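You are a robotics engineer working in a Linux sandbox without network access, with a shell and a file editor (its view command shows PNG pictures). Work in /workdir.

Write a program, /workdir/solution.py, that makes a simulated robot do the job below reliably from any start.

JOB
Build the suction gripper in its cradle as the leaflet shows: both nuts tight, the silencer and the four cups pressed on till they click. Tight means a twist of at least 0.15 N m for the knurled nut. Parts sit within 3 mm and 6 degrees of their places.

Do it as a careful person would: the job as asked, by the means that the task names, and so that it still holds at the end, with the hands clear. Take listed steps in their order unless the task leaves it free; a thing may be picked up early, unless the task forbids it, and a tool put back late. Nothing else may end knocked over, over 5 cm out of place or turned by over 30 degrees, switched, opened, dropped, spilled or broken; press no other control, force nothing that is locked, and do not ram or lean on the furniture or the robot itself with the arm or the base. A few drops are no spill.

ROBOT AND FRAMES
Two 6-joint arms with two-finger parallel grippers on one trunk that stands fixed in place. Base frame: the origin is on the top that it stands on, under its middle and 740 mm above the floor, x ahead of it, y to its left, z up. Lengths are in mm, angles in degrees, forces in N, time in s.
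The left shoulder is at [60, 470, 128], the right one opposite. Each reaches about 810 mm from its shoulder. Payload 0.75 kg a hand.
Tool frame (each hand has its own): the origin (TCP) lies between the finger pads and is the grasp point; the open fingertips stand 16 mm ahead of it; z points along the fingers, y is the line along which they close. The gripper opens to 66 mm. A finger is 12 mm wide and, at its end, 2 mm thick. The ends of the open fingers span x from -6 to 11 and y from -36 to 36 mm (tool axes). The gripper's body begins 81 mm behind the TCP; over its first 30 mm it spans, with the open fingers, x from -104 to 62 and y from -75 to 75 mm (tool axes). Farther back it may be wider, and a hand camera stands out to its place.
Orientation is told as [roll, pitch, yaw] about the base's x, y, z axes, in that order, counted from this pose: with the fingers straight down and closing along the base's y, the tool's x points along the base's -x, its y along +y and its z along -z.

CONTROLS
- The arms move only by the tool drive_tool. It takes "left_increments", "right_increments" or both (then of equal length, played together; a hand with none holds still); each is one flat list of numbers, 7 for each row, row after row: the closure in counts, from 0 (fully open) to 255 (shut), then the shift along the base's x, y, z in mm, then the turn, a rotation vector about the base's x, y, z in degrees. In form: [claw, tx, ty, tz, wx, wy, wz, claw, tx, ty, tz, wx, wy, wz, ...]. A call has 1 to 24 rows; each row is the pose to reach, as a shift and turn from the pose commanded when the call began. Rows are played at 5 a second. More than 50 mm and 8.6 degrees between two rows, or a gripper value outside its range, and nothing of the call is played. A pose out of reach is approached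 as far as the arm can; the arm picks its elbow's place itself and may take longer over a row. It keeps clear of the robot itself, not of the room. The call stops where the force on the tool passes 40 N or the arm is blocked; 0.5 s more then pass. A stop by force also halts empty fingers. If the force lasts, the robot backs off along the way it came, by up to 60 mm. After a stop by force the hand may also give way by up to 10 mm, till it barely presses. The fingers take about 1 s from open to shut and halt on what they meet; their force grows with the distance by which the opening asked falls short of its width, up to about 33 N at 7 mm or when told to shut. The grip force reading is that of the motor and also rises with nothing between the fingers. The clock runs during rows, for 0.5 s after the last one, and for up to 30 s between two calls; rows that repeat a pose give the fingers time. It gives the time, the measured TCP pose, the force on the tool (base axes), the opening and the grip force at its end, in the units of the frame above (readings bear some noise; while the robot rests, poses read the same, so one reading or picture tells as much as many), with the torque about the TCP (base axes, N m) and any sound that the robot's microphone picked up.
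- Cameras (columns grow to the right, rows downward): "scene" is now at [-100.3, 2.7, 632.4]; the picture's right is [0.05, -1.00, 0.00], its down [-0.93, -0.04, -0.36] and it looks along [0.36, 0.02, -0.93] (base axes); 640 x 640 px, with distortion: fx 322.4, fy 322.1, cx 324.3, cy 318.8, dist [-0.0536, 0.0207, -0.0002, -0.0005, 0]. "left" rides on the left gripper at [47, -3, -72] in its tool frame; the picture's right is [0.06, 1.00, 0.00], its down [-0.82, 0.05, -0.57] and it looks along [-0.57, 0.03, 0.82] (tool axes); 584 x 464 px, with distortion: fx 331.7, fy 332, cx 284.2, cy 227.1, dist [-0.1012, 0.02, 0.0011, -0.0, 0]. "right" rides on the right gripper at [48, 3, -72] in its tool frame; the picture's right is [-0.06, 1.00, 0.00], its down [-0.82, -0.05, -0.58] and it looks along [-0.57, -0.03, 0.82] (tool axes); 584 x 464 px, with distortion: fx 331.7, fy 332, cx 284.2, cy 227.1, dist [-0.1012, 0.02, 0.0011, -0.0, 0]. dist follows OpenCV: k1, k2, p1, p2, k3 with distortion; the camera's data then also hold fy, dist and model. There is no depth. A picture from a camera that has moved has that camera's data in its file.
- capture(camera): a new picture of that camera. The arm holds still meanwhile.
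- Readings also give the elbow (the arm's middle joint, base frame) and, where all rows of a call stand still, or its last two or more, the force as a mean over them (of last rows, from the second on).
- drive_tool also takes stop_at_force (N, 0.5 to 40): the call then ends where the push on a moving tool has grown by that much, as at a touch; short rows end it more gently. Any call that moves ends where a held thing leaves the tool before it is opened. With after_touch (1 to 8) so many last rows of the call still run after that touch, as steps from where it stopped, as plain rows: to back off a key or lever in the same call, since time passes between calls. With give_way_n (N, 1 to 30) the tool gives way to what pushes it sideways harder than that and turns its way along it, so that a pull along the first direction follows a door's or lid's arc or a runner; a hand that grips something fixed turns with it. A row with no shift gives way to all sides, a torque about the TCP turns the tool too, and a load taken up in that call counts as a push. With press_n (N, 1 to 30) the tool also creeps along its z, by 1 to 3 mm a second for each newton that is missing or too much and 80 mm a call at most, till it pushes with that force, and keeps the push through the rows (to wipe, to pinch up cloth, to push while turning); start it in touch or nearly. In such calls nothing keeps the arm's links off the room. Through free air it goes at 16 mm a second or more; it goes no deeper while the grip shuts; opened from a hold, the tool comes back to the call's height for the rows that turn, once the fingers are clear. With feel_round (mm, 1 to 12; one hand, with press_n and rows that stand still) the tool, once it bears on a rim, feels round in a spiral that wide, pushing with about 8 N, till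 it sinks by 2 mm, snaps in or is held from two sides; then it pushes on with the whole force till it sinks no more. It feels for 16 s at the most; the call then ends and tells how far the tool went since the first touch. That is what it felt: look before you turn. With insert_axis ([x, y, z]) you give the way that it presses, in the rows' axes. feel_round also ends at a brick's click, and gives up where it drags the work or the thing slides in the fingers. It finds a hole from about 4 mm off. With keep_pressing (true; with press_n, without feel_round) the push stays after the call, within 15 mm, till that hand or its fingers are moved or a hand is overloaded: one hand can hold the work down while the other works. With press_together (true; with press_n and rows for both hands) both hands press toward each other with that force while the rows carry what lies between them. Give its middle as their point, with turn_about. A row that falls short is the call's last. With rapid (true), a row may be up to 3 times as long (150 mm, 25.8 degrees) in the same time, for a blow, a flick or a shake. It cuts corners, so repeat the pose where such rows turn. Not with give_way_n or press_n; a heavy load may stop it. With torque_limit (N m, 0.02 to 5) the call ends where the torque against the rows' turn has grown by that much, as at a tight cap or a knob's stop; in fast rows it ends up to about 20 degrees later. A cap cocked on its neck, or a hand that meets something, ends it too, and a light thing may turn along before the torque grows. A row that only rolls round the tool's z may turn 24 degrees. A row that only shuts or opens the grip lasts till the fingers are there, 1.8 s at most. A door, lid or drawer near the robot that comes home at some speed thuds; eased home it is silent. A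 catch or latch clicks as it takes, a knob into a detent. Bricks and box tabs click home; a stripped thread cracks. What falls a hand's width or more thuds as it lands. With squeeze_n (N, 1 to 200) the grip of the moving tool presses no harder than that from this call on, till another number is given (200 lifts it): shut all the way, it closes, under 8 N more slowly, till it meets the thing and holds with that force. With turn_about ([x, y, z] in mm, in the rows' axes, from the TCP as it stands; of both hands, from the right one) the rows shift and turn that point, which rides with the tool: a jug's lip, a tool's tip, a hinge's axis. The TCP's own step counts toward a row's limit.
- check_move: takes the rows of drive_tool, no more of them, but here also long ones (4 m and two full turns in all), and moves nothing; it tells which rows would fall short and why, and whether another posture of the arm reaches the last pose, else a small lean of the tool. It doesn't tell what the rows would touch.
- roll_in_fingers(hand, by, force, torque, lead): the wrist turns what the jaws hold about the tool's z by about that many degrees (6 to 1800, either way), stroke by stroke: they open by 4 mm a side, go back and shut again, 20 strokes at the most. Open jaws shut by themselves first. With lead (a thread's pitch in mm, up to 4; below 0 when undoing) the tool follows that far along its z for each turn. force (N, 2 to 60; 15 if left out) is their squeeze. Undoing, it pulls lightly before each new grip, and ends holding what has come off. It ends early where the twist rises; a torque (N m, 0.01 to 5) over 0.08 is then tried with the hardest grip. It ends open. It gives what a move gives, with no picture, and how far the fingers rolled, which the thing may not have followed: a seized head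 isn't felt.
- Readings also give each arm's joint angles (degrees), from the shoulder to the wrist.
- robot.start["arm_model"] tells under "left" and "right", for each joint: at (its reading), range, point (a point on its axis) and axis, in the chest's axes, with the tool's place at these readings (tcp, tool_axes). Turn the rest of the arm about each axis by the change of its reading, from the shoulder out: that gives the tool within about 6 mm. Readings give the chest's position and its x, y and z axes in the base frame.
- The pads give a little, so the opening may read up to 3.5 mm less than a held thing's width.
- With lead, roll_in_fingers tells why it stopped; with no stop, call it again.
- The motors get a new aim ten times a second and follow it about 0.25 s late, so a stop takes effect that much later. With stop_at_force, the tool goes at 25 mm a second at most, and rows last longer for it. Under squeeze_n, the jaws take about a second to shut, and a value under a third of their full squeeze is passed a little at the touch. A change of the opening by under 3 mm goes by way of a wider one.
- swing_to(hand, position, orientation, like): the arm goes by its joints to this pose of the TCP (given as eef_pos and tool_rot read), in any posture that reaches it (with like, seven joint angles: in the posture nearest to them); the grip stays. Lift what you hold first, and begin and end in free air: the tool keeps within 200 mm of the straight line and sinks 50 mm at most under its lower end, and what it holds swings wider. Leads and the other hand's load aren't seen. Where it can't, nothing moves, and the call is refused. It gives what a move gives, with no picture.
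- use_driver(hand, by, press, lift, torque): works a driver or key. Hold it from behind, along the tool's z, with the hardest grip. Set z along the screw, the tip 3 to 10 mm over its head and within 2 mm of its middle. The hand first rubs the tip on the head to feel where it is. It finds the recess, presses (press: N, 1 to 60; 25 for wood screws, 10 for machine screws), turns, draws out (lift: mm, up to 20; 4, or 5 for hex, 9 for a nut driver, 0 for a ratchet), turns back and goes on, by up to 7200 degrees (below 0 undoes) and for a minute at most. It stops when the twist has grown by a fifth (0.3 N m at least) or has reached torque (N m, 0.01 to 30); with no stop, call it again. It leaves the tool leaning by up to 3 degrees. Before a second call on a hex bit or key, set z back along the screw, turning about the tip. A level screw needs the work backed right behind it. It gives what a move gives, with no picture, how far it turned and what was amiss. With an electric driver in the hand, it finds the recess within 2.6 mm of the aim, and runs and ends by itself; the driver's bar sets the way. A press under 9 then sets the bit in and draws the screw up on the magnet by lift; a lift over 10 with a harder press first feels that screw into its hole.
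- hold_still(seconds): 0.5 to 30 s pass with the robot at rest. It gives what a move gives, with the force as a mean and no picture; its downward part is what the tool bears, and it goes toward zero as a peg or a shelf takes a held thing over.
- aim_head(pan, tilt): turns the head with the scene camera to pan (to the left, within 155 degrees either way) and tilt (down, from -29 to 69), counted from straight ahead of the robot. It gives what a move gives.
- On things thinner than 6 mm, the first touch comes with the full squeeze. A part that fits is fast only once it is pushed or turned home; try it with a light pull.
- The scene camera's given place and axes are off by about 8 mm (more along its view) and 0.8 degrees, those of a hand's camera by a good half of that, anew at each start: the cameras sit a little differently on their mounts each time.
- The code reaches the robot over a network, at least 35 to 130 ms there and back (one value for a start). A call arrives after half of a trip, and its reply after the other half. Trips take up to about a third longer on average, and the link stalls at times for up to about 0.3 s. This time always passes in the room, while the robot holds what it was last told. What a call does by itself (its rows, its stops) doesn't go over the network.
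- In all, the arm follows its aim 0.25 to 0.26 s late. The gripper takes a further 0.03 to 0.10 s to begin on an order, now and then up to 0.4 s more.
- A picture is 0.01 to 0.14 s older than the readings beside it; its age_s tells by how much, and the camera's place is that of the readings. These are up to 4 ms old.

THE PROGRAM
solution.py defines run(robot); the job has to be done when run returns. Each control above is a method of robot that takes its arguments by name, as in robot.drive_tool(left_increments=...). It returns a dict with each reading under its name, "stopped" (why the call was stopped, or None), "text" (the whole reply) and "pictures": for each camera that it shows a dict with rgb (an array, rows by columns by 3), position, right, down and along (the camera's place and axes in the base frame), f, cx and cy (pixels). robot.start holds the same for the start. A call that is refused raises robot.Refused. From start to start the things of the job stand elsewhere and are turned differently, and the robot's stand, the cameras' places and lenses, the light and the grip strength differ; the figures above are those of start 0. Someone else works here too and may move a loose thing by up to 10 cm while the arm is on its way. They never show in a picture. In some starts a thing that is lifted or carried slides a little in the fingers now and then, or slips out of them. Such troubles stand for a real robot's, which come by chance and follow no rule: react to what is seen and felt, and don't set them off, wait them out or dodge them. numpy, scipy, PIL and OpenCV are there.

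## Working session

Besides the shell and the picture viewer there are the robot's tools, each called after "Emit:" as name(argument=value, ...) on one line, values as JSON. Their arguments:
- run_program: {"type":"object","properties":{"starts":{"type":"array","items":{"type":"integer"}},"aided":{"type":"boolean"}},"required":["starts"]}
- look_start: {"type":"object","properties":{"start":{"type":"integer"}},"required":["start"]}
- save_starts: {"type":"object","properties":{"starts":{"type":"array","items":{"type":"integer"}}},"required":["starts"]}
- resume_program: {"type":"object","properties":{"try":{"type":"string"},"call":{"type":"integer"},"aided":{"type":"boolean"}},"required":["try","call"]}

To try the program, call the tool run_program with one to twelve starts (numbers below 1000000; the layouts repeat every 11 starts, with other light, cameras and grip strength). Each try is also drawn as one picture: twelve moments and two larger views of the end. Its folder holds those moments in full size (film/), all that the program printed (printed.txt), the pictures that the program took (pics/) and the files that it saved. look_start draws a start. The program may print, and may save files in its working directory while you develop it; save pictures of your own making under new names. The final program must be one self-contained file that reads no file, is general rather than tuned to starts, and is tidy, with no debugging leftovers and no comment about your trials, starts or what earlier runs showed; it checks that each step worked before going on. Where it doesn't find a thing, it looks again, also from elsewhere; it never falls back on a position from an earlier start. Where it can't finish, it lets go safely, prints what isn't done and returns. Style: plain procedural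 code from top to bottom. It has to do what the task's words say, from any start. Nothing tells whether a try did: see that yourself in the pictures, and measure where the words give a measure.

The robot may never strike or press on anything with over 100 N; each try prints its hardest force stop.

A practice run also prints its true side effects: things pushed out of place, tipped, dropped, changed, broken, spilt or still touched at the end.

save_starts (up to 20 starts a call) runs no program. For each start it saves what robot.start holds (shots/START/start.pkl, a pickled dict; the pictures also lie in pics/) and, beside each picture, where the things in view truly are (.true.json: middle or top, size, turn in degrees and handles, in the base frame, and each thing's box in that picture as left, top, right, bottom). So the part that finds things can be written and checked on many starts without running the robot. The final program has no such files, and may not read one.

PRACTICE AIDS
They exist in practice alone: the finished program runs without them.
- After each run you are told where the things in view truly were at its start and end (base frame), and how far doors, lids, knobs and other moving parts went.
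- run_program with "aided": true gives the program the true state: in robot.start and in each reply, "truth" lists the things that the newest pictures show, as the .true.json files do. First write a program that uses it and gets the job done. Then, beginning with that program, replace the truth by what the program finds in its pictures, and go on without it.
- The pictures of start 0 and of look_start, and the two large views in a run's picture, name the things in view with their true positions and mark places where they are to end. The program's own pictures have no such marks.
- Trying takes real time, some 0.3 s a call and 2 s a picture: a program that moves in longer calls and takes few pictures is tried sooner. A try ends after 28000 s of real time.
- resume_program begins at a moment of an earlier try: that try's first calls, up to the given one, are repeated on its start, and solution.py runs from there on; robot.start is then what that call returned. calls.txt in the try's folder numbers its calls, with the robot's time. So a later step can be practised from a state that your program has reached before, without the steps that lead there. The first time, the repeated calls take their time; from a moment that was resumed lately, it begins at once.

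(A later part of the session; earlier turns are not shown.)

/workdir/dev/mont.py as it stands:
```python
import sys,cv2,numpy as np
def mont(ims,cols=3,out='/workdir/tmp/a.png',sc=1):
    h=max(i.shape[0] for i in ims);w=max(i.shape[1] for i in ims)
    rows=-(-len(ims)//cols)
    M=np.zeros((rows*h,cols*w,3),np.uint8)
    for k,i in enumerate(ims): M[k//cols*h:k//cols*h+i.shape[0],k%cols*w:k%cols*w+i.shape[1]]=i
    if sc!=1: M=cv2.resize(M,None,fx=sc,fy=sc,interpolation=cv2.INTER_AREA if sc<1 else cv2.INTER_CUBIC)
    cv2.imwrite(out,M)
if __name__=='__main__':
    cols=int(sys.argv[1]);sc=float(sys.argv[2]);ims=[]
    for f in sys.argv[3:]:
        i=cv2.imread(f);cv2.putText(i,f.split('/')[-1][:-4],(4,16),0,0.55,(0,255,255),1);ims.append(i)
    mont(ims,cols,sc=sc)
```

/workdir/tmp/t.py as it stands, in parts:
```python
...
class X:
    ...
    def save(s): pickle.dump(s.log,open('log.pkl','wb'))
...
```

Emit:
run_program(starts=[60,61,62,63,64,65,66,67,68,69,70,71], aided=false)

```text
start 60: the program ran to its end; ended at 1184 s after 717 calls; force stops 0; side effects: none; picture: runs/027_start60/film.png
truly, at the start (base frame, mm): gripper body middle [203.0, -218.0, 27.0], turned 86.0 degrees; retaining plate middle [28.0, -165.0, 19.0], turned 94.0 degrees; cup stem middle [245.0, 33.0, 30.0], turned 96.0 degrees; cup stem middle [240.0, 77.0, 30.0], turned 96.0 degrees; cup stem middle [236.0, 122.0, 30.0], turned 96.0 degrees; cup stem middle [231.0, 167.0, 30.0], turned 96.0 degrees; suction cup middle [110.0, 100.0, 20.0], turned 89.0 degrees; suction cup middle [111.0, 148.0, 20.0], turned 89.0 degrees; suction cup middle [112.0, 196.0, 20.0], turned 89.0 degrees; suction cup middle [113.0, 244.0, 20.0], turned 89.0 degrees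; knurled nut middle [-41.0, 130.0, 10.0], turned 119.0 degrees; knurled nut middle [11.0, 219.0, 10.0], turned 120.0 degrees; exhaust silencer middle [170.0, 127.0, 15.0], turned 122.0 degrees; stem holder middle [238.0, 100.0, 8.0], turned 96.0 degrees; cup holder middle [111.0, 172.0, 7.0], turned 89.0 degrees; plate rest middle [28.0, -165.0, 8.0], turned -176.0 degrees
truly, at the end (base frame, mm): gripper body middle [115.0, -50.0, 39.0], turned 90.0 degrees; retaining plate middle [115.0, -50.0, 55.0], turned 90.0 degrees; cup stem middle [132.0, -118.0, 66.0], turned 110.0 degrees; cup stem middle [97.0, -118.0, 66.0], turned 102.0 degrees; suction cup middle [132.0, -118.0, 94.0], turned 59.0 degrees; suction cup middle [97.0, -118.0, 94.0], turned 55.0 degrees; suction cup middle [133.0, 18.0, 94.0], turned 12.0 degrees; suction cup middle [98.0, 18.0, 94.0], turned 66.0 degrees; knurled nut middle [115.0, -80.0, 68.0], turned 106.0 degrees; knurled nut middle [115.0, -20.0, 68.0], turned 118.0 degrees; exhaust silencer middle [115.0, -50.0, 74.0], turned 110.0 degrees; cup holder middle [111.0, 176.0, 7.0], turned 89.0 degrees; stem holder middle [235.0, 107.0, 8.0], turned 96.0 degrees
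The gripper is built.

start 61: the program ran to its end; ended at 1146 s after 689 calls; force stops 0; side effects: none; picture: runs/027_start61/film.png
truly, at the start (base frame, mm): gripper body middle [175.0, -203.0, 27.0], turned 97.0 degrees; retaining plate middle [22.0, -158.0, 19.0], turned 95.0 degrees; cup stem middle [257.0, 114.0, 30.0], turned 110.0 degrees; cup stem middle [241.0, 156.0, 30.0], turned 110.0 degrees; cup stem middle [226.0, 198.0, 30.0], turned 110.0 degrees; cup stem middle [210.0, 241.0, 30.0], turned 110.0 degrees; suction cup middle [121.0, 185.0, 20.0], turned 94.0 degrees; suction cup middle [117.0, 233.0, 20.0], turned 94.0 degrees; suction cup middle [114.0, 281.0, 20.0], turned 94.0 degrees; suction cup middle [110.0, 329.0, 20.0], turned 94.0 degrees; knurled nut middle [103.0, 136.0, 10.0], turned 81.0 degrees; knurled nut middle [-4.0, 201.0, 10.0], turned 87.0 degrees; exhaust silencer middle [60.0, 195.0, 15.0], turned 84.0 degrees; stem holder middle [234.0, 177.0, 8.0], turned 110.0 degrees; cup holder middle [116.0, 257.0, 7.0], turned 94.0 degrees
truly, at the end (base frame, mm): gripper body middle [115.0, 0.0, 39.0], turned 90.0 degrees; retaining plate middle [115.0, 0.0, 55.0], turned 90.0 degrees; cup stem middle [132.0, -68.0, 66.0], turned 87.0 degrees; cup stem middle [97.0, -68.0, 66.0], turned 84.0 degrees; cup stem middle [133.0, 68.0, 66.0], turned 89.0 degrees; cup stem middle [98.0, 68.0, 66.0], turned 81.0 degrees; suction cup middle [132.0, -68.0, 94.0], turned 45.0 degrees; suction cup middle [97.0, -68.0, 94.0], turned 84.0 degrees; suction cup middle [133.0, 68.0, 94.0], turned 13.0 degrees; suction cup middle [98.0, 68.0, 94.0], turned 141.0 degrees; knurled nut middle [115.0, -30.0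, 68.0], turned 143.0 degrees; knurled nut middle [115.0, 30.0, 68.0], turned 33.0 degrees; exhaust silencer middle [115.0, 0.0, 74.0], turned 91.0 degrees; cup holder middle [115.0, 256.0, 7.0], turned 94.0 degrees; stem holder middle [233.0, 179.0, 8.0], turned 110.0 degrees
The gripper is built.

start 62: the program ran to its end; ended at 1163 s after 678 calls; force stops 0; side effects: none; picture: runs/027_start62/film.png
truly, at the start (base frame, mm): gripper body middle [19.0, 223.0, 27.0], turned -67.0 degrees; retaining plate middle [146.0, 290.0, 19.0], turned -76.0 degrees; cup stem middle [1.0, -149.0, 30.0], turned -72.0 degrees; cup stem middle [15.0, -192.0, 30.0], turned -72.0 degrees; cup stem middle [29.0, -235.0, 30.0], turned -72.0 degrees; cup stem middle [43.0, -277.0, 30.0], turned -72.0 degrees; suction cup middle [132.0, -136.0, 20.0], turned -95.0 degrees; suction cup middle [128.0, -184.0, 20.0], turned -95.0 degrees; suction cup middle [124.0, -232.0, 20.0], turned -95.0 degrees; suction cup middle [119.0, -280.0, 20.0], turned -95.0 degrees; knurled nut middle [208.0, -145.0, 10.0], turned -62.0 degrees; knurled nut middle [205.0, -193.0, 10.0], turned -83.0 degrees; exhaust silencer middle [227.0, -292.0, 15.0], turned -69.0 degrees; black antistatic tote middle [500.0, 480.0, 28.0], turned -92.0 degrees; price list book middle [500.0, -370.0, 8.0], turned -96.0 degrees; plate rest middle [146.0, 290.0, 8.0], turned 14.0 degrees
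truly, at the end (base frame, mm): gripper body middle [135.0, 50.0, 39.0], turned -90.0 degrees; retaining plate middle [135.0, 50.0, 55.0], turned -90.0 degrees; cup stem middle [153.0, 118.0, 66.0], turned -21.0 degrees; cup stem middle [118.0, 118.0, 66.0], turned -8.0 degrees; cup stem middle [152.0, -18.0, 66.0], turned -93.0 degrees; cup stem middle [117.0, -18.0, 66.0], turned -85.0 degrees; suction cup middle [153.0, 118.0, 94.0], turned -62.0 degrees; suction cup middle [118.0, 118.0, 94.0], turned -42.0 degrees; suction cup middle [152.0, -18.0, 94.0], turned -92.0 degrees; suction cup middle [117.0, -18.0, 94.0], turned -83.0 degrees; knurled nut middle [135.0, 80.0, 68.0], turned -62.0 degrees; knurled nut middle [135.0, 20.0, 68.0], turned 103.0 degrees; exhaust silencer middle [135.0, 50.0, 74.0], turned 28.0 degrees; black antistatic tote middle [500.0, 480.0, 28.0], turned -92.0 degrees; price list book middle [500.0, -370.0, 8.0], turned -96.0 degrees; plate rest middle [146.0, 290.0, 8.0], turned 14.0 degrees
The gripper is built.

start 63: the program ran to its end; ended at 1198 s after 720 calls; force stops 0; side effects: none; picture: runs/027_start63/film.png
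truly, at the start (base frame, mm): gripper body middle [45.0, 241.0, 27.0], turned -93.0 degrees; retaining plate middle [188.0, 322.0, 19.0], turned -95.0 degrees; cup stem middle [43.0, -165.0, 30.0], turned -110.0 degrees; cup stem middle [27.0, -208.0, 30.0], turned -110.0 degrees; cup stem middle [12.0, -250.0, 30.0], turned -110.0 degrees; cup stem middle [-3.0, -292.0, 30.0], turned -110.0 degrees; suction cup middle [108.0, -134.0, 20.0], turned -85.0 degrees; suction cup middle [112.0, -182.0, 20.0], turned -85.0 degrees; suction cup middle [116.0, -230.0, 20.0], turned -85.0 degrees; suction cup middle [120.0, -278.0, 20.0], turned -85.0 degrees; knurled nut middle [230.0, -53.0, 10.0], turned -115.0 degrees; knurled nut middle [176.0, -191.0, 10.0], turned -99.0 degrees; exhaust silencer middle [293.0, -175.0, 15.0], turned -126.0 degrees; black antistatic tote middle [500.0, 480.0, 28.0], turned -92.0 degrees; price list book middle [500.0, -370.0, 8.0], turned -96.0 degrees; leaflet middle [451.0, 93.0, 133.0], turned -105.0 degrees
truly, at the end (base frame, mm): gripper body middle [135.0, 50.0, 39.0], turned -90.0 degrees; retaining plate middle [135.0, 50.0, 55.0], turned -90.0 degrees; cup stem middle [153.0, 118.0, 66.0], turned -124.0 degrees; cup stem middle [118.0, 118.0, 66.0], turned -123.0 degrees; cup stem middle [152.0, -18.0, 66.0], turned -136.0 degrees; cup stem middle [117.0, -18.0, 66.0], turned -137.0 degrees; suction cup middle [153.0, 118.0, 94.0], turned -54.0 degrees; suction cup middle [118.0, 118.0, 94.0], turned -49.0 degrees; suction cup middle [152.0, -18.0, 94.0], turned -23.0 degrees; suction cup middle [117.0, -18.0, 94.0], turned -77.0 degrees; knurled nut middle [135.0, 80.0, 68.0], turned -151.0 degrees; knurled nut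 middle [135.0, 20.0, 68.0], turned -105.0 degrees; exhaust silencer middle [135.0, 50.0, 74.0], turned -96.0 degrees; black antistatic tote middle [500.0, 480.0, 28.0], turned -92.0 degrees; plate rest middle [188.0, 322.0, 8.0], turned -5.0 degrees; price list book middle [500.0, -370.0, 8.0], turned -96.0 degrees
Setback: the nut is not where it was seen
The gripper is built.

start 64: the program ran to its end; ended at 1133 s after 716 calls; force stops 0; side effects: none; picture: runs/027_start64/film.png
truly, at the start (base frame, mm): gripper body middle [209.0, -189.0, 27.0], turned 92.0 degrees; retaining plate middle [91.0, -249.0, 19.0], turned 113.0 degrees; cup stem middle [256.0, 186.0, 30.0], turned 92.0 degrees; cup stem middle [254.0, 231.0, 30.0], turned 92.0 degrees; cup stem middle [253.0, 276.0, 30.0], turned 92.0 degrees; cup stem middle [252.0, 321.0, 30.0], turned 92.0 degrees; suction cup middle [114.0, 200.0, 20.0], turned 80.0 degrees; suction cup middle [122.0, 247.0, 20.0], turned 80.0 degrees; suction cup middle [131.0, 294.0, 20.0], turned 80.0 degrees; suction cup middle [139.0, 342.0, 20.0], turned 80.0 degrees; knurled nut middle [63.0, 140.0, 10.0], turned 124.0 degrees; knurled nut middle [-7.0, 112.0, 10.0], turned 76.0 degrees; exhaust silencer middle [26.0, 247.0, 15.0], turned 59.0 degrees; stem holder middle [254.0, 254.0, 8.0], turned 92.0 degrees; cup holder middle [127.0, 271.0, 7.0], turned 80.0 degrees; plate rest middle [91.0, -249.0, 8.0], turned -157.0 degrees
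truly, at the end (base frame, mm): gripper body middle [115.0, 0.0, 39.0], turned 90.0 degrees; retaining plate middle [115.0, 0.0, 55.0], turned 90.0 degrees; cup stem middle [132.0, -68.0, 66.0], turned 79.0 degrees; cup stem middle [97.0, -68.0, 66.0], turned 11.0 degrees; suction cup middle [132.0, -68.0, 94.0], turned 61.0 degrees; suction cup middle [97.0, -68.0, 94.0], turned 68.0 degrees; suction cup middle [133.0, 68.0, 94.0], turned 7.0 degrees; suction cup middle [98.0, 68.0, 94.0], turned 113.0 degrees; knurled nut middle [115.0, 30.0, 68.0], turned 108.0 degrees; knurled nut middle [115.0, -30.0, 68.0], turned 18.0 degrees; exhaust silencer middle [115.0, 0.0, 74.0], turned 74.0 degrees; stem holder middle [252.0, 255.0, 8.0], turned 92.0 degrees; cup holder middle [125.0, 274.0, 7.0], turned 80.0 degrees; plate rest middle [91.0, -249.0, 8.0], turned -157.0 degrees
The gripper is built.

start 65: the program ran to its end; ended at 1217 s after 748 calls; force stops 0; side effects: none; picture: runs/027_start65/film.png
truly, at the start (base frame, mm): gripper body middle [56.0, 256.0, 27.0], turned -64.0 degrees; retaining plate middle [171.0, 297.0, 19.0], turned -86.0 degrees; cup stem middle [51.0, -101.0, 30.0], turned -95.0 degrees; cup stem middle [47.0, -145.0, 30.0], turned -95.0 degrees; cup stem middle [44.0, -190.0, 30.0], turned -95.0 degrees; cup stem middle [40.0, -235.0, 30.0], turned -95.0 degrees; suction cup middle [116.0, -162.0, 20.0], turned -82.0 degrees; suction cup middle [122.0, -210.0, 20.0], turned -82.0 degrees; suction cup middle [129.0, -257.0, 20.0], turned -82.0 degrees; suction cup middle [135.0, -305.0, 20.0], turned -82.0 degrees; knurled nut middle [151.0, -104.0, 10.0], turned -91.0 degrees; knurled nut middle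 [225.0, -213.0, 10.0], turned -87.0 degrees; exhaust silencer middle [241.0, -275.0, 15.0], turned -63.0 degrees; black antistatic tote middle [500.0, 480.0, 28.0], turned -92.0 degrees; price list book middle [500.0, -370.0, 8.0], turned -96.0 degrees; cup holder middle [126.0, -234.0, 7.0], turned -82.0 degrees
truly, at the end (base frame, mm): gripper body middle [135.0, 50.0, 39.0], turned -90.0 degrees; retaining plate middle [135.0, 50.0, 55.0], turned -90.0 degrees; cup stem middle [152.0, 118.0, 66.0], turned -101.0 degrees; cup stem middle [117.0, 118.0, 66.0], turned -101.0 degrees; cup stem middle [152.0, -18.0, 66.0], turned -108.0 degrees; cup stem middle [117.0, -18.0, 66.0], turned -105.0 degrees; suction cup middle [152.0, 118.0, 94.0], turned -139.0 degrees; suction cup middle [117.0, 118.0, 94.0], turned -58.0 degrees; suction cup middle [152.0, -18.0, 94.0], turned -17.0 degrees; suction cup middle [117.0, -18.0, 94.0], turned -65.0 degrees; knurled nut middle [135.0, 80.0, 68.0], turned -132.0 degrees; knurled nut middle [135.0, 20.0, 68.0], turned -171.0 degrees; exhaust silencer middle [135.0, 50.0, 74.0], turned -14.0 degrees; black antistatic tote middle [500.0, 480.0, 28.0], turned -92.0 degrees; price list book middle [500.0, -370.0, 8.0], turned -96.0 degrees; plate rest middle [171.0, 297.0, 8.0], turned 4.0 degrees
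The gripper is built.

start 66: the program ran to its end; ended at 1076 s after 671 calls; force stops 0; side effects: none; picture: runs/027_start66/film.png
truly, at the start (base frame, mm): gripper body middle [256.0, -176.0, 27.0], turned 102.0 degrees; retaining plate middle [143.0, -211.0, 19.0], turned 94.0 degrees; cup stem middle [266.0, 143.0, 30.0], turned 116.0 degrees; cup stem middle [246.0, 184.0, 30.0], turned 116.0 degrees; cup stem middle [227.0, 224.0, 30.0], turned 116.0 degrees; cup stem middle [208.0, 265.0, 30.0], turned 116.0 degrees; suction cup middle [143.0, 191.0, 20.0], turned 93.0 degrees; suction cup middle [141.0, 239.0, 20.0], turned 93.0 degrees; suction cup middle [138.0, 287.0, 20.0], turned 93.0 degrees; suction cup middle [135.0, 334.0, 20.0], turned 93.0 degrees; knurled nut middle [-15.0, 96.0, 10.0], turned 123.0 degrees; knurled nut middle [22.0, 206.0, 10.0], turned 111.0 degrees; exhaust silencer middle [7.0, 263.0, 15.0], turned 98.0 degrees; stem holder middle [237.0, 204.0, 8.0], turned 116.0 degrees; cup holder middle [139.0, 263.0, 7.0], turned 93.0 degrees; plate rest middle [143.0, -211.0, 8.0], turned -176.0 degrees
truly, at the end (base frame, mm): gripper body middle [115.0, 0.0, 39.0], turned 90.0 degrees; retaining plate middle [115.0, 1.0, 55.0], turned 90.0 degrees; cup stem middle [132.0, -68.0, 66.0], turned 90.0 degrees; cup stem middle [97.0, -68.0, 66.0], turned 84.0 degrees; suction cup middle [132.0, -68.0, 94.0], turned 99.0 degrees; suction cup middle [97.0, -68.0, 94.0], turned 61.0 degrees; suction cup middle [133.0, 68.0, 94.0], turned 80.0 degrees; suction cup middle [98.0, 69.0, 94.0], turned 128.0 degrees; knurled nut middle [115.0, -30.0, 68.0], turned 20.0 degrees; knurled nut middle [115.0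, 30.0, 68.0], turned 46.0 degrees; exhaust silencer middle [115.0, 0.0, 74.0], turned 120.0 degrees; stem holder middle [236.0, 205.0, 8.0], turned 116.0 degrees; cup holder middle [139.0, 265.0, 7.0], turned 93.0 degrees; plate rest middle [143.0, -211.0, 8.0], turned -176.0 degrees
The gripper is built.

start 67: the program ran to its end; ended at 1171 s after 679 calls; force stops 0; side effects: none; picture: runs/027_start67/film.png
truly, at the start (base frame, mm): gripper body middle [56.0, 191.0, 27.0], turned -111.0 degrees; retaining plate middle [201.0, 227.0, 19.0], turned -82.0 degrees; cup stem middle [-17.0, -136.0, 30.0], turned -73.0 degrees; cup stem middle [-4.0, -179.0, 30.0], turned -73.0 degrees; cup stem middle [9.0, -222.0, 30.0], turned -73.0 degrees; cup stem middle [23.0, -265.0, 30.0], turned -73.0 degrees; suction cup middle [140.0, -156.0, 20.0], turned -94.0 degrees; suction cup middle [137.0, -204.0, 20.0], turned -94.0 degrees; suction cup middle [134.0, -252.0, 20.0], turned -94.0 degrees; suction cup middle [131.0, -300.0, 20.0], turned -94.0 degrees; knurled nut middle [170.0, -96.0, 10.0], turned -93.0 degrees; knurled nut middle [236.0, -92.0, 10.0], turned -75.0 degrees; exhaust silencer middle [74.0, -205.0, 15.0], turned -87.0 degrees; black antistatic tote middle [500.0, 480.0, 28.0], turned -92.0 degrees; price list book middle [500.0, -370.0, 8.0], turned -96.0 degrees; cup holder middle [136.0, -228.0, 7.0], turned -94.0 degrees
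truly, at the end (base frame, mm): gripper body middle [135.0, 50.0, 39.0], turned -90.0 degrees; retaining plate middle [135.0, 49.0, 55.0], turned -90.0 degrees; cup stem middle [152.0, 118.0, 66.0], turned -11.0 degrees; cup stem middle [117.0, 118.0, 66.0], turned -12.0 degrees; cup stem middle [152.0, -19.0, 66.0], turned -98.0 degrees; cup stem middle [117.0, -18.0, 66.0], turned -90.0 degrees; suction cup middle [152.0, 118.0, 94.0], turned -57.0 degrees; suction cup middle [117.0, 118.0, 94.0], turned -53.0 degrees; suction cup middle [152.0, -19.0, 94.0], turned -57.0 degrees; suction cup middle [117.0, -18.0, 94.0], turned -64.0 degrees; knurled nut middle [135.0, 20.0, 68.0], turned 124.0 degrees; knurled nut middle [135.0, 80.0, 68.0], turned -43.0 degrees; exhaust silencer middle [135.0, 50.0, 74.0], turned -92.0 degrees; black antistatic tote middle [500.0, 480.0, 28.0], turned -92.0 degrees; price list book middle [500.0, -370.0, 8.0], turned -96.0 degrees; plate rest middle [201.0, 227.0, 8.0], turned 8.0 degrees
The gripper is built.

start 68: the program ran to its end; ended at 1178 s after 767 calls; force stops 0; side effects: none; picture: runs/027_start68/film.png
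truly, at the start (base frame, mm): gripper body middle [235.0, -185.0, 27.0], turned 74.0 degrees; retaining plate middle [-1.0, -172.0, 19.0], turned 73.0 degrees; cup stem middle [207.0, 196.0, 30.0], turned 82.0 degrees; cup stem middle [214.0, 241.0, 30.0], turned 82.0 degrees; cup stem middle [220.0, 285.0, 30.0], turned 82.0 degrees; cup stem middle [226.0, 330.0, 30.0], turned 82.0 degrees; suction cup middle [110.0, 205.0, 20.0], turned 85.0 degrees; suction cup middle [114.0, 252.0, 20.0], turned 85.0 degrees; suction cup middle [118.0, 300.0, 20.0], turned 85.0 degrees; suction cup middle [123.0, 348.0, 20.0], turned 85.0 degrees; knurled nut middle [28.0, 131.0, 10.0], turned 102.0 degrees; knurled nut middle [-67.0, 175.0, 10.0], turned 52.0 degrees; exhaust silencer middle [8.0, 240.0, 15.0], turned 77.0 degrees; stem holder middle [217.0, 263.0, 8.0], turned 82.0 degrees; cup holder middle [116.0, 276.0, 7.0], turned 85.0 degrees
truly, at the end (base frame, mm): gripper body middle [115.0, 0.0, 39.0], turned 90.0 degrees; retaining plate middle [115.0, 0.0, 55.0], turned 90.0 degrees; cup stem middle [132.0, -68.0, 66.0], turned 19.0 degrees; cup stem middle [97.0, -68.0, 66.0], turned 19.0 degrees; cup stem middle [133.0, 68.0, 66.0], turned 49.0 degrees; cup stem middle [98.0, 68.0, 66.0], turned 33.0 degrees; suction cup middle [132.0, -68.0, 94.0], turned 48.0 degrees; suction cup middle [97.0, -68.0, 94.0], turned -47.0 degrees; suction cup middle [133.0, 68.0, 94.0], turned 44.0 degrees; suction cup middle [98.0, 68.0, 94.0], turned 135.0 degrees; knurled nut middle [115.0, -30.0, 68.0], turned 40.0 degrees; knurled nut middle [115.0, 30.0, 68.0], turned 74.0 degrees; exhaust silencer middle [115.0, 0.0, 74.0], turned 96.0 degrees; stem holder middle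 [215.0, 268.0, 8.0], turned 82.0 degrees; cup holder middle [116.0, 281.0, 7.0], turned 85.0 degrees
The gripper is built.

start 69: the program ran to its end; ended at 1189 s after 706 calls; force stops 0; side effects: none; picture: runs/027_start69/film.png
truly, at the start (base frame, mm): gripper body middle [71.0, 280.0, 27.0], turned -85.0 degrees; retaining plate middle [152.0, 256.0, 19.0], turned -96.0 degrees; cup stem middle [41.0, -160.0, 30.0], turned -117.0 degrees; cup stem middle [20.0, -200.0, 30.0], turned -117.0 degrees; cup stem middle [0.0, -240.0, 30.0], turned -117.0 degrees; cup stem middle [-21.0, -280.0, 30.0], turned -117.0 degrees; suction cup middle [119.0, -150.0, 20.0], turned -90.0 degrees; suction cup middle [119.0, -198.0, 20.0], turned -90.0 degrees; suction cup middle [120.0, -246.0, 20.0], turned -90.0 degrees; suction cup middle [120.0, -294.0, 20.0], turned -90.0 degrees; knurled nut middle [184.0, -126.0, 10.0], turned -94.0 degrees; knurled nut middle [101.0, -98.0, 10.0], turned -82.0 degrees; exhaust silencer middle [231.0, -284.0, 15.0], turned -113.0 degrees; black antistatic tote middle [500.0, 480.0, 28.0], turned -92.0 degrees; price list book middle [500.0, -370.0, 8.0], turned -96.0 degrees; black antistatic tote middle [500.0, -740.0, 28.0], turned -86.0 degrees
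truly, at the end (base frame, mm): gripper body middle [135.0, 50.0, 39.0], turned -90.0 degrees; retaining plate middle [135.0, 50.0, 55.0], turned -90.0 degrees; cup stem middle [152.0, 118.0, 66.0], turned -161.0 degrees; cup stem middle [117.0, 118.0, 66.0], turned -172.0 degrees; cup stem middle [152.0, -18.0, 66.0], turned -146.0 degrees; cup stem middle [117.0, -18.0, 66.0], turned -146.0 degrees; suction cup middle [152.0, 118.0, 94.0], turned -57.0 degrees; suction cup middle [117.0, 118.0, 94.0], turned -53.0 degrees; suction cup middle [152.0, -18.0, 94.0], turned -161.0 degrees; suction cup middle [117.0, -18.0, 94.0], turned -78.0 degrees; knurled nut middle [135.0, 20.0, 68.0], turned -119.0 degrees; knurled nut middle [135.0, 80.0, 68.0], turned -176.0 degrees; exhaust silencer middle [135.0, 50.0, 74.0], turned -74.0 degrees; black antistatic tote middle [500.0, 480.0, 28.0], turned -92.0 degrees; price list book middle [500.0, -370.0, 8.0], turned -96.0 degrees; plate rest middle [152.0, 256.0, 8.0], turned -6.0 degrees
The gripper is built.

start 70: the program ran to its end; ended at 1069 s after 697 calls; force stops 0; side effects: none; picture: runs/027_start70/film.png
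truly, at the start (base frame, mm): gripper body middle [12.0, 159.0, 27.0], turned -64.0 degrees; retaining plate middle [189.0, 214.0, 19.0], turned -94.0 degrees; cup stem middle [31.0, -178.0, 30.0], turned -84.0 degrees; cup stem middle [36.0, -222.0, 30.0], turned -84.0 degrees; cup stem middle [41.0, -267.0, 30.0], turned -84.0 degrees; cup stem middle [45.0, -312.0, 30.0], turned -84.0 degrees; suction cup middle [127.0, -219.0, 20.0], turned -91.0 degrees; suction cup middle [127.0, -267.0, 20.0], turned -91.0 degrees; suction cup middle [126.0, -315.0, 20.0], turned -91.0 degrees; suction cup middle [125.0, -363.0, 20.0], turned -91.0 degrees; knurled nut middle [207.0, -212.0, 10.0], turned -88.0 degrees; knurled nut middle [310.0, -284.0, 10.0], turned -61.0 degrees; exhaust silencer middle [240.0, -340.0, 15.0], turned -63.0 degrees; price list book middle [500.0, -470.0, 8.0], turned -96.0 degrees; black antistatic tote middle [500.0, 380.0, 28.0], turned -92.0 degrees; cup holder middle [126.0, -291.0, 7.0], turned -91.0 degrees
truly, at the end (base frame, mm): gripper body middle [135.0, -50.0, 39.0], turned -90.0 degrees; retaining plate middle [135.0, -51.0, 55.0], turned -90.0 degrees; cup stem middle [152.0, 17.0, 66.0], turned -101.0 degrees; cup stem middle [118.0, 18.0, 66.0], turned -98.0 degrees; cup stem middle [152.0, -118.0, 66.0], turned -104.0 degrees; cup stem middle [117.0, -118.0, 66.0], turned -101.0 degrees; suction cup middle [152.0, 17.0, 94.0], turned -43.0 degrees; suction cup middle [118.0, 18.0, 94.0], turned 40.0 degrees; suction cup middle [152.0, -118.0, 94.0], turned -83.0 degrees; suction cup middle [117.0, -118.0, 94.0], turned -145.0 degrees; knurled nut middle [135.0, -80.0, 68.0], turned -145.0 degrees; knurled nut middle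 [135.0, -20.0, 68.0], turned -19.0 degrees; exhaust silencer middle [135.0, -50.0, 74.0], turned -19.0 degrees; price list book middle [500.0, -470.0, 8.0], turned -96.0 degrees; black antistatic tote middle [500.0, 380.0, 28.0], turned -92.0 degrees; cup holder middle [127.0, -292.0, 7.0], turned -91.0 degrees
The gripper is built.

start 71: the program ran to its end; ended at 1223 s after 746 calls; force stops 0; side effects: none; picture: runs/027_start71/film.png
truly, at the start (base frame, mm): gripper body middle [203.0, -218.0, 27.0], turned 86.0 degrees; retaining plate middle [28.0, -165.0, 19.0], turned 94.0 degrees; cup stem middle [245.0, 33.0, 30.0], turned 96.0 degrees; cup stem middle [240.0, 77.0, 30.0], turned 96.0 degrees; cup stem middle [236.0, 122.0, 30.0], turned 96.0 degrees; cup stem middle [231.0, 167.0, 30.0], turned 96.0 degrees; suction cup middle [110.0, 100.0, 20.0], turned 89.0 degrees; suction cup middle [111.0, 148.0, 20.0], turned 89.0 degrees; suction cup middle [112.0, 196.0, 20.0], turned 89.0 degrees; suction cup middle [113.0, 244.0, 20.0], turned 89.0 degrees; knurled nut middle [-41.0, 130.0, 10.0], turned 119.0 degrees; knurled nut middle [11.0, 219.0, 10.0], turned 120.0 degrees; exhaust silencer middle [171.0, 127.0, 15.0], turned 122.0 degrees; stem holder middle [238.0, 100.0, 8.0], turned 96.0 degrees; cup holder middle [112.0, 172.0, 7.0], turned 89.0 degrees; plate rest middle [28.0, -165.0, 8.0], turned -176.0 degrees
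truly, at the end (base frame, mm): gripper body middle [115.0, -50.0, 39.0], turned 90.0 degrees; retaining plate middle [115.0, -50.0, 55.0], turned 89.0 degrees; cup stem middle [132.0, -118.0, 66.0], turned 96.0 degrees; cup stem middle [97.0, -118.0, 66.0], turned 86.0 degrees; suction cup middle [132.0, -118.0, 94.0], turned 59.0 degrees; suction cup middle [97.0, -118.0, 94.0], turned 38.0 degrees; suction cup middle [133.0, 18.0, 94.0], turned 87.0 degrees; suction cup middle [98.0, 18.0, 94.0], turned 74.0 degrees; knurled nut middle [115.0, -80.0, 68.0], turned 119.0 degrees; knurled nut middle [115.0, -20.0, 68.0], turned 117.0 degrees; exhaust silencer middle [115.0, -50.0, 74.0], turned 113.0 degrees; cup holder middle [111.0, 176.0, 7.0], turned 89.0 degrees; stem holder middle [235.0, 108.0, 8.0], turned 96.0 degrees
The gripper is built.
```

```bash
cd /workdir && ls runs/027_start60 runs/027_start60/film && head -c 1500 runs/027_start60/calls.txt; echo; grep -n -i -E "click|snap|thud|crack" runs/027_start60/calls.txt | head; sed -n 330,345p runs/027_start60/calls.txt | cut -c1-300
```

```text
runs/027_start60:
calls.txt
film
film.png
pics
printed.txt
solution.py

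runs/027_start60/film:
00_0s.png
01_40s.png
02_89s.png
03_128s.png
04_178s.png
05_285s.png
06_401s.png
07_619s.png
08_723s.png
09_851s.png
10_1048s.png
11_1184s.png
1 3.2 s drive_tool
2 8.6 s drive_tool
3 9.4 s drive_tool
4 9.5 s capture
5 9.8 s capture
6 11.1 s aim_head
7 11.2 s capture
8 19.1 s drive_tool
9 19.2 s capture
10 23.3 s drive_tool
11 23.4 s capture
12 28.4 s drive_tool
13 28.4 s capture
14 31.8 s drive_tool
15 31.9 s capture
16 33.7 s drive_tool
17 33.8 s capture
18 36.6 s drive_tool
19 36.6 s capture
20 36.9 s check_move
21 37.0 s check_move
22 39.8 s drive_tool
23 40.0 s capture
24 40.2 s check_move
25 40.3 s check_move
26 42.5 s drive_tool
27 42.6 s capture
28 46.0 s drive_tool
29 47.4 s drive_tool
30 47.5 s capture
31 49.0 s drive_tool
32 52.0 s drive_tool
33 53.7 s drive_tool
34 53.8 s capture
35 54.1 s check_move
36 55.9 s drive_tool
37 59.0 s drive_tool
38 60.8 s drive_tool
39 60.9 s capture
40 63.6 s drive_tool
41 65.8 s drive_tool
42 67.2 s drive_tool
43 68.6 s drive_tool
44 70.0 s drive_tool
45 71.4 s drive_tool
46 72.8 s drive_tool
47 74.2 s drive_tool
48 75.5 s drive_tool
49 76.9 s drive_tool
50 78.3 s drive_tool
51 78.4 s capture
52 81.1 s drive_tool
53 83.9 s drive_tool
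54 85.1 s drive_tool
55 86.5 s drive_tool
56 89.4 s drive_tool
57 91.2 s drive_tool
58 91.3 s capture
59 91.6 s capture
60 97.1 s drive_tool
61 98.1 s drive_tool
62 103.5 s drive_tool
63 104.9 s drive_tool
64 105.0 s capture
65 109.0 s drive_tool
66 109.0 s capture
67 114.2 s drive_tool
68 114.3 s capture
69 114.6 s check_move
70 114.8 s check_move
71 118.0 s drive_tool
72 118.1 s capture
73 118.6 s check_move
74 118.8 s check_move
75 120.8 s d
330 530.7 s drive_tool
331 532.1 s drive_tool
332 533.5 s drive_tool
333 534.9 s drive_tool
334 536.7 s drive_tool
335 541.6 s drive_tool
336 543.1 s drive_tool
337 546.1 s drive_tool
338 547.5 s drive_tool
339 548.9 s drive_tool
340 550.3 s drive_tool
341 551.7 s drive_tool
342 553.1 s drive_tool
343 554.5 s drive_tool
344 555.9 s drive_tool
345 557.7 s drive_tool
```

View /workdir/runs/027_start63/film.png

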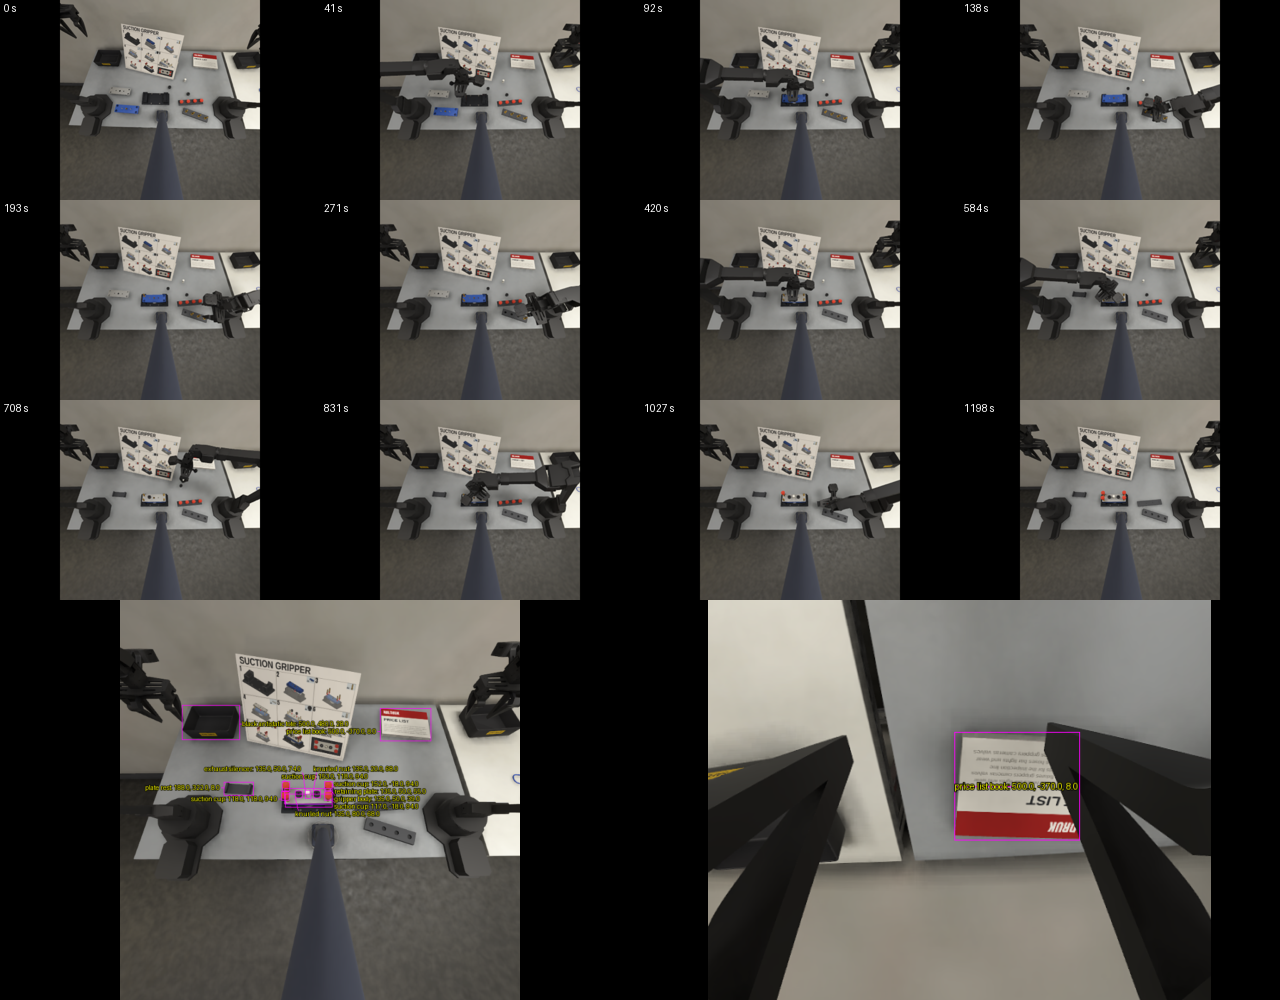

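```bash
cd /workdir && files=""; for s in 60 61 62 63 64 65 66 67 68 69 70 71; do f=$(ls runs/027_start$s/pics/*.png | sort -V | tail -1); files="$files $f"; done; echo $files; python3 dev/mont.py 4 0.7 $files; cp tmp/a.png tmp/end027.png; ls runs/027_start63/pics/*scene*.png
python3 - <<'E'
import glob
from PIL import Image
fs=sorted(glob.glob('/workdir/runs/027_start63/pics/*scene*.png'))
ims=[Image.open(f).crop((220,210,520,420)).resize((750,525),Image.LANCZOS) for f in fs[-2:]]
o=Image.new('RGB',(1500,525))
for i,m in enumerate(ims): o.paste(m,(750*i,0))
o.save('/workdir/tmp/s63.png')
E
```

```text
runs/027_start60/pics/771_left.png runs/027_start61/pics/748_left.png runs/027_start62/pics/733_right.png runs/027_start63/pics/772_right.png runs/027_start64/pics/770_left.png runs/027_start65/pics/805_right.png runs/027_start66/pics/723_left.png runs/027_start67/pics/734_right.png runs/027_start68/pics/825_left.png runs/027_start69/pics/760_right.png runs/027_start70/pics/752_right.png runs/027_start71/pics/800_left.png
runs/027_start63/pics/000_scene.png
runs/027_start63/pics/007_scene.png
runs/027_start63/pics/445_scene.png
```

View /workdir/tmp/end027.png

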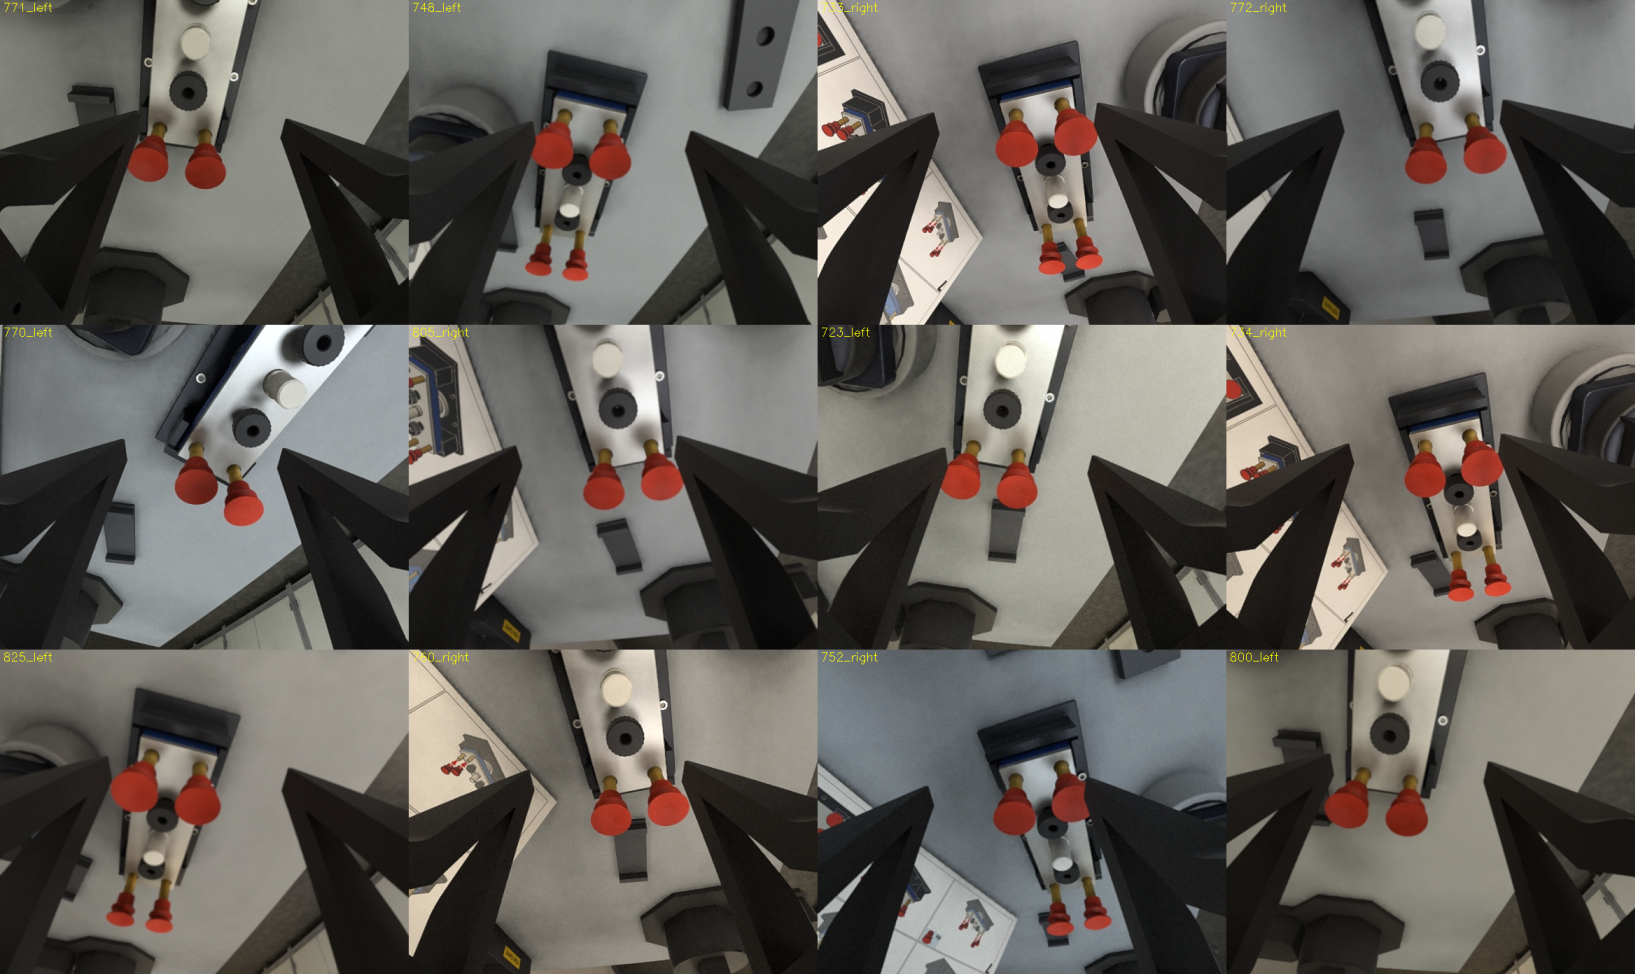

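View /workdir/tmp/s63.png

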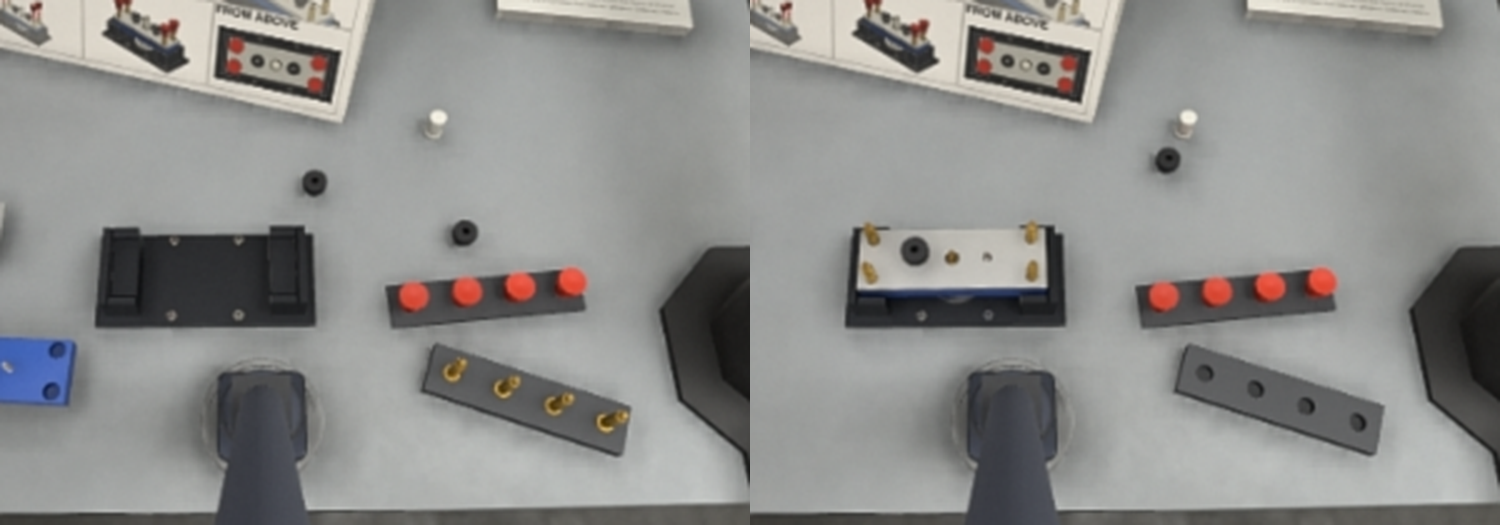

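```bash
cd /workdir && cp solution.py dev/final_v2.py && cat dev/mk.sh dev/x_drop.py && ls -d runs/022_* && for d in runs/022_*; do echo $d; cat $d/printed.txt | cut -c1-200; done
```

```text
#!/bin/bash
cd /workdir; cat src/*.py $@ dev/wrap.py > solution.py; python3 -c "import solution"
def drop(job,kind,lean=35,z=75):
    thing=search(job,kind)[0];cr=fitted(job,'cradle')[0];place=make_place(kind,cr,pose((0,0,50)))
    arm=call_up(job,where(job,thing),place);fetch(job,arm,thing,place)
    S=[s for s in job.clear_spots if 0<s[0]<230 and 130<s[1]*arm.sign<330] or [clear_spots(job,arm)[0][:2,3]]
    T=[tips_at(*S[np.random.randint(len(S))],z,-90*arm.sign+np.random.uniform(-100,100),lean) for _ in range(4)]
    travel(job,arm,roomiest(job,arm,T,66,thing))
    arm.held=None;set_fingers(job,arm,66);lose_track(job,kind);job.spot=where(job,arm)[:2,3]
def fix(job,kind):
    thing=min(search(job,kind),key=lambda t:norm(where(job,t)[:2,3]-job.spot)+300*any(gap(h.shape.solids,apply(inverse(where(job,h)),[[*where(job,t)[:2,3],5]]))<0 for h in loose(job,'holder')))
    r=job.robot;job.robot=None;_pk.dump(job,open(f'{_S.out}/ck_{_S.n:04d}_{thing.kind}.pkl','wb'));job.robot=r
    try: stand_up(job,call_up(job,where(job,thing),make_place(kind,fitted(job,'cradle')[0],pose())),thing);print('stands',thing.kind)
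    except Trouble as t: print('TROUBLE',t);clear_hands(job)
def run(robot):
    job=make_job(robot);persist(job,find_cradle);np.random.seed(int(robot.start['pictures']['scene']['f']*10))
    for kind in ('stem','cup','nut','silencer'):
        persist(job,drop,kind);fix(job,kind)
runs/022_start2
runs/022_start3
runs/022_start4
runs/022_start8
runs/022_start2
[152] TROUBLE stopped in row 6 (left hand): the held thing left the tool; the commanded pose is now the measured one
[184] TROUBLE the fingers can't get at the fallen cup
[278] TROUBLE the fingers can't get at the fallen nut
[349] TROUBLE the silencer is not where it was seen
calls 354 robot s 813.7 real s 914
runs/022_start3
[61] stands stem
[91] TROUBLE the fingers can't get at the fallen cup
[126] stands nut
[158] TROUBLE the silencer is not where it was seen
calls 162 robot s 386.4 real s 484
runs/022_start4
[58] stands stem
[227] TROUBLE the cup does not stay upright
[260] TROUBLE the nut is not where it was seen
[357] stands silencer
calls 357 robot s 772.4 real s 886
runs/022_start8
[127] stands stem
[294] TROUBLE the cup does not stay upright
[329] TROUBLE the nut is not where it was seen
[342] Setback: the silencer is not where it was seen
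[353] Setback: the silencer is not where it was seen
[363] Setback: the silencer is not where it was seen
[429] Setback: no grip on the silencer is in reach
[489] Setback: no grip on the silencer is in reach
[551] Setback: no grip on the silencer is in reach
[611] Setback: no grip on the silencer is in reach
[614] TROUBLE a pose is out of the arm's reach
calls 620 robot s 849.3 real s 1034
```

```bash
cd /workdir && dev/mk.sh dev/x_drop.py && echo built
```

```text
built
```

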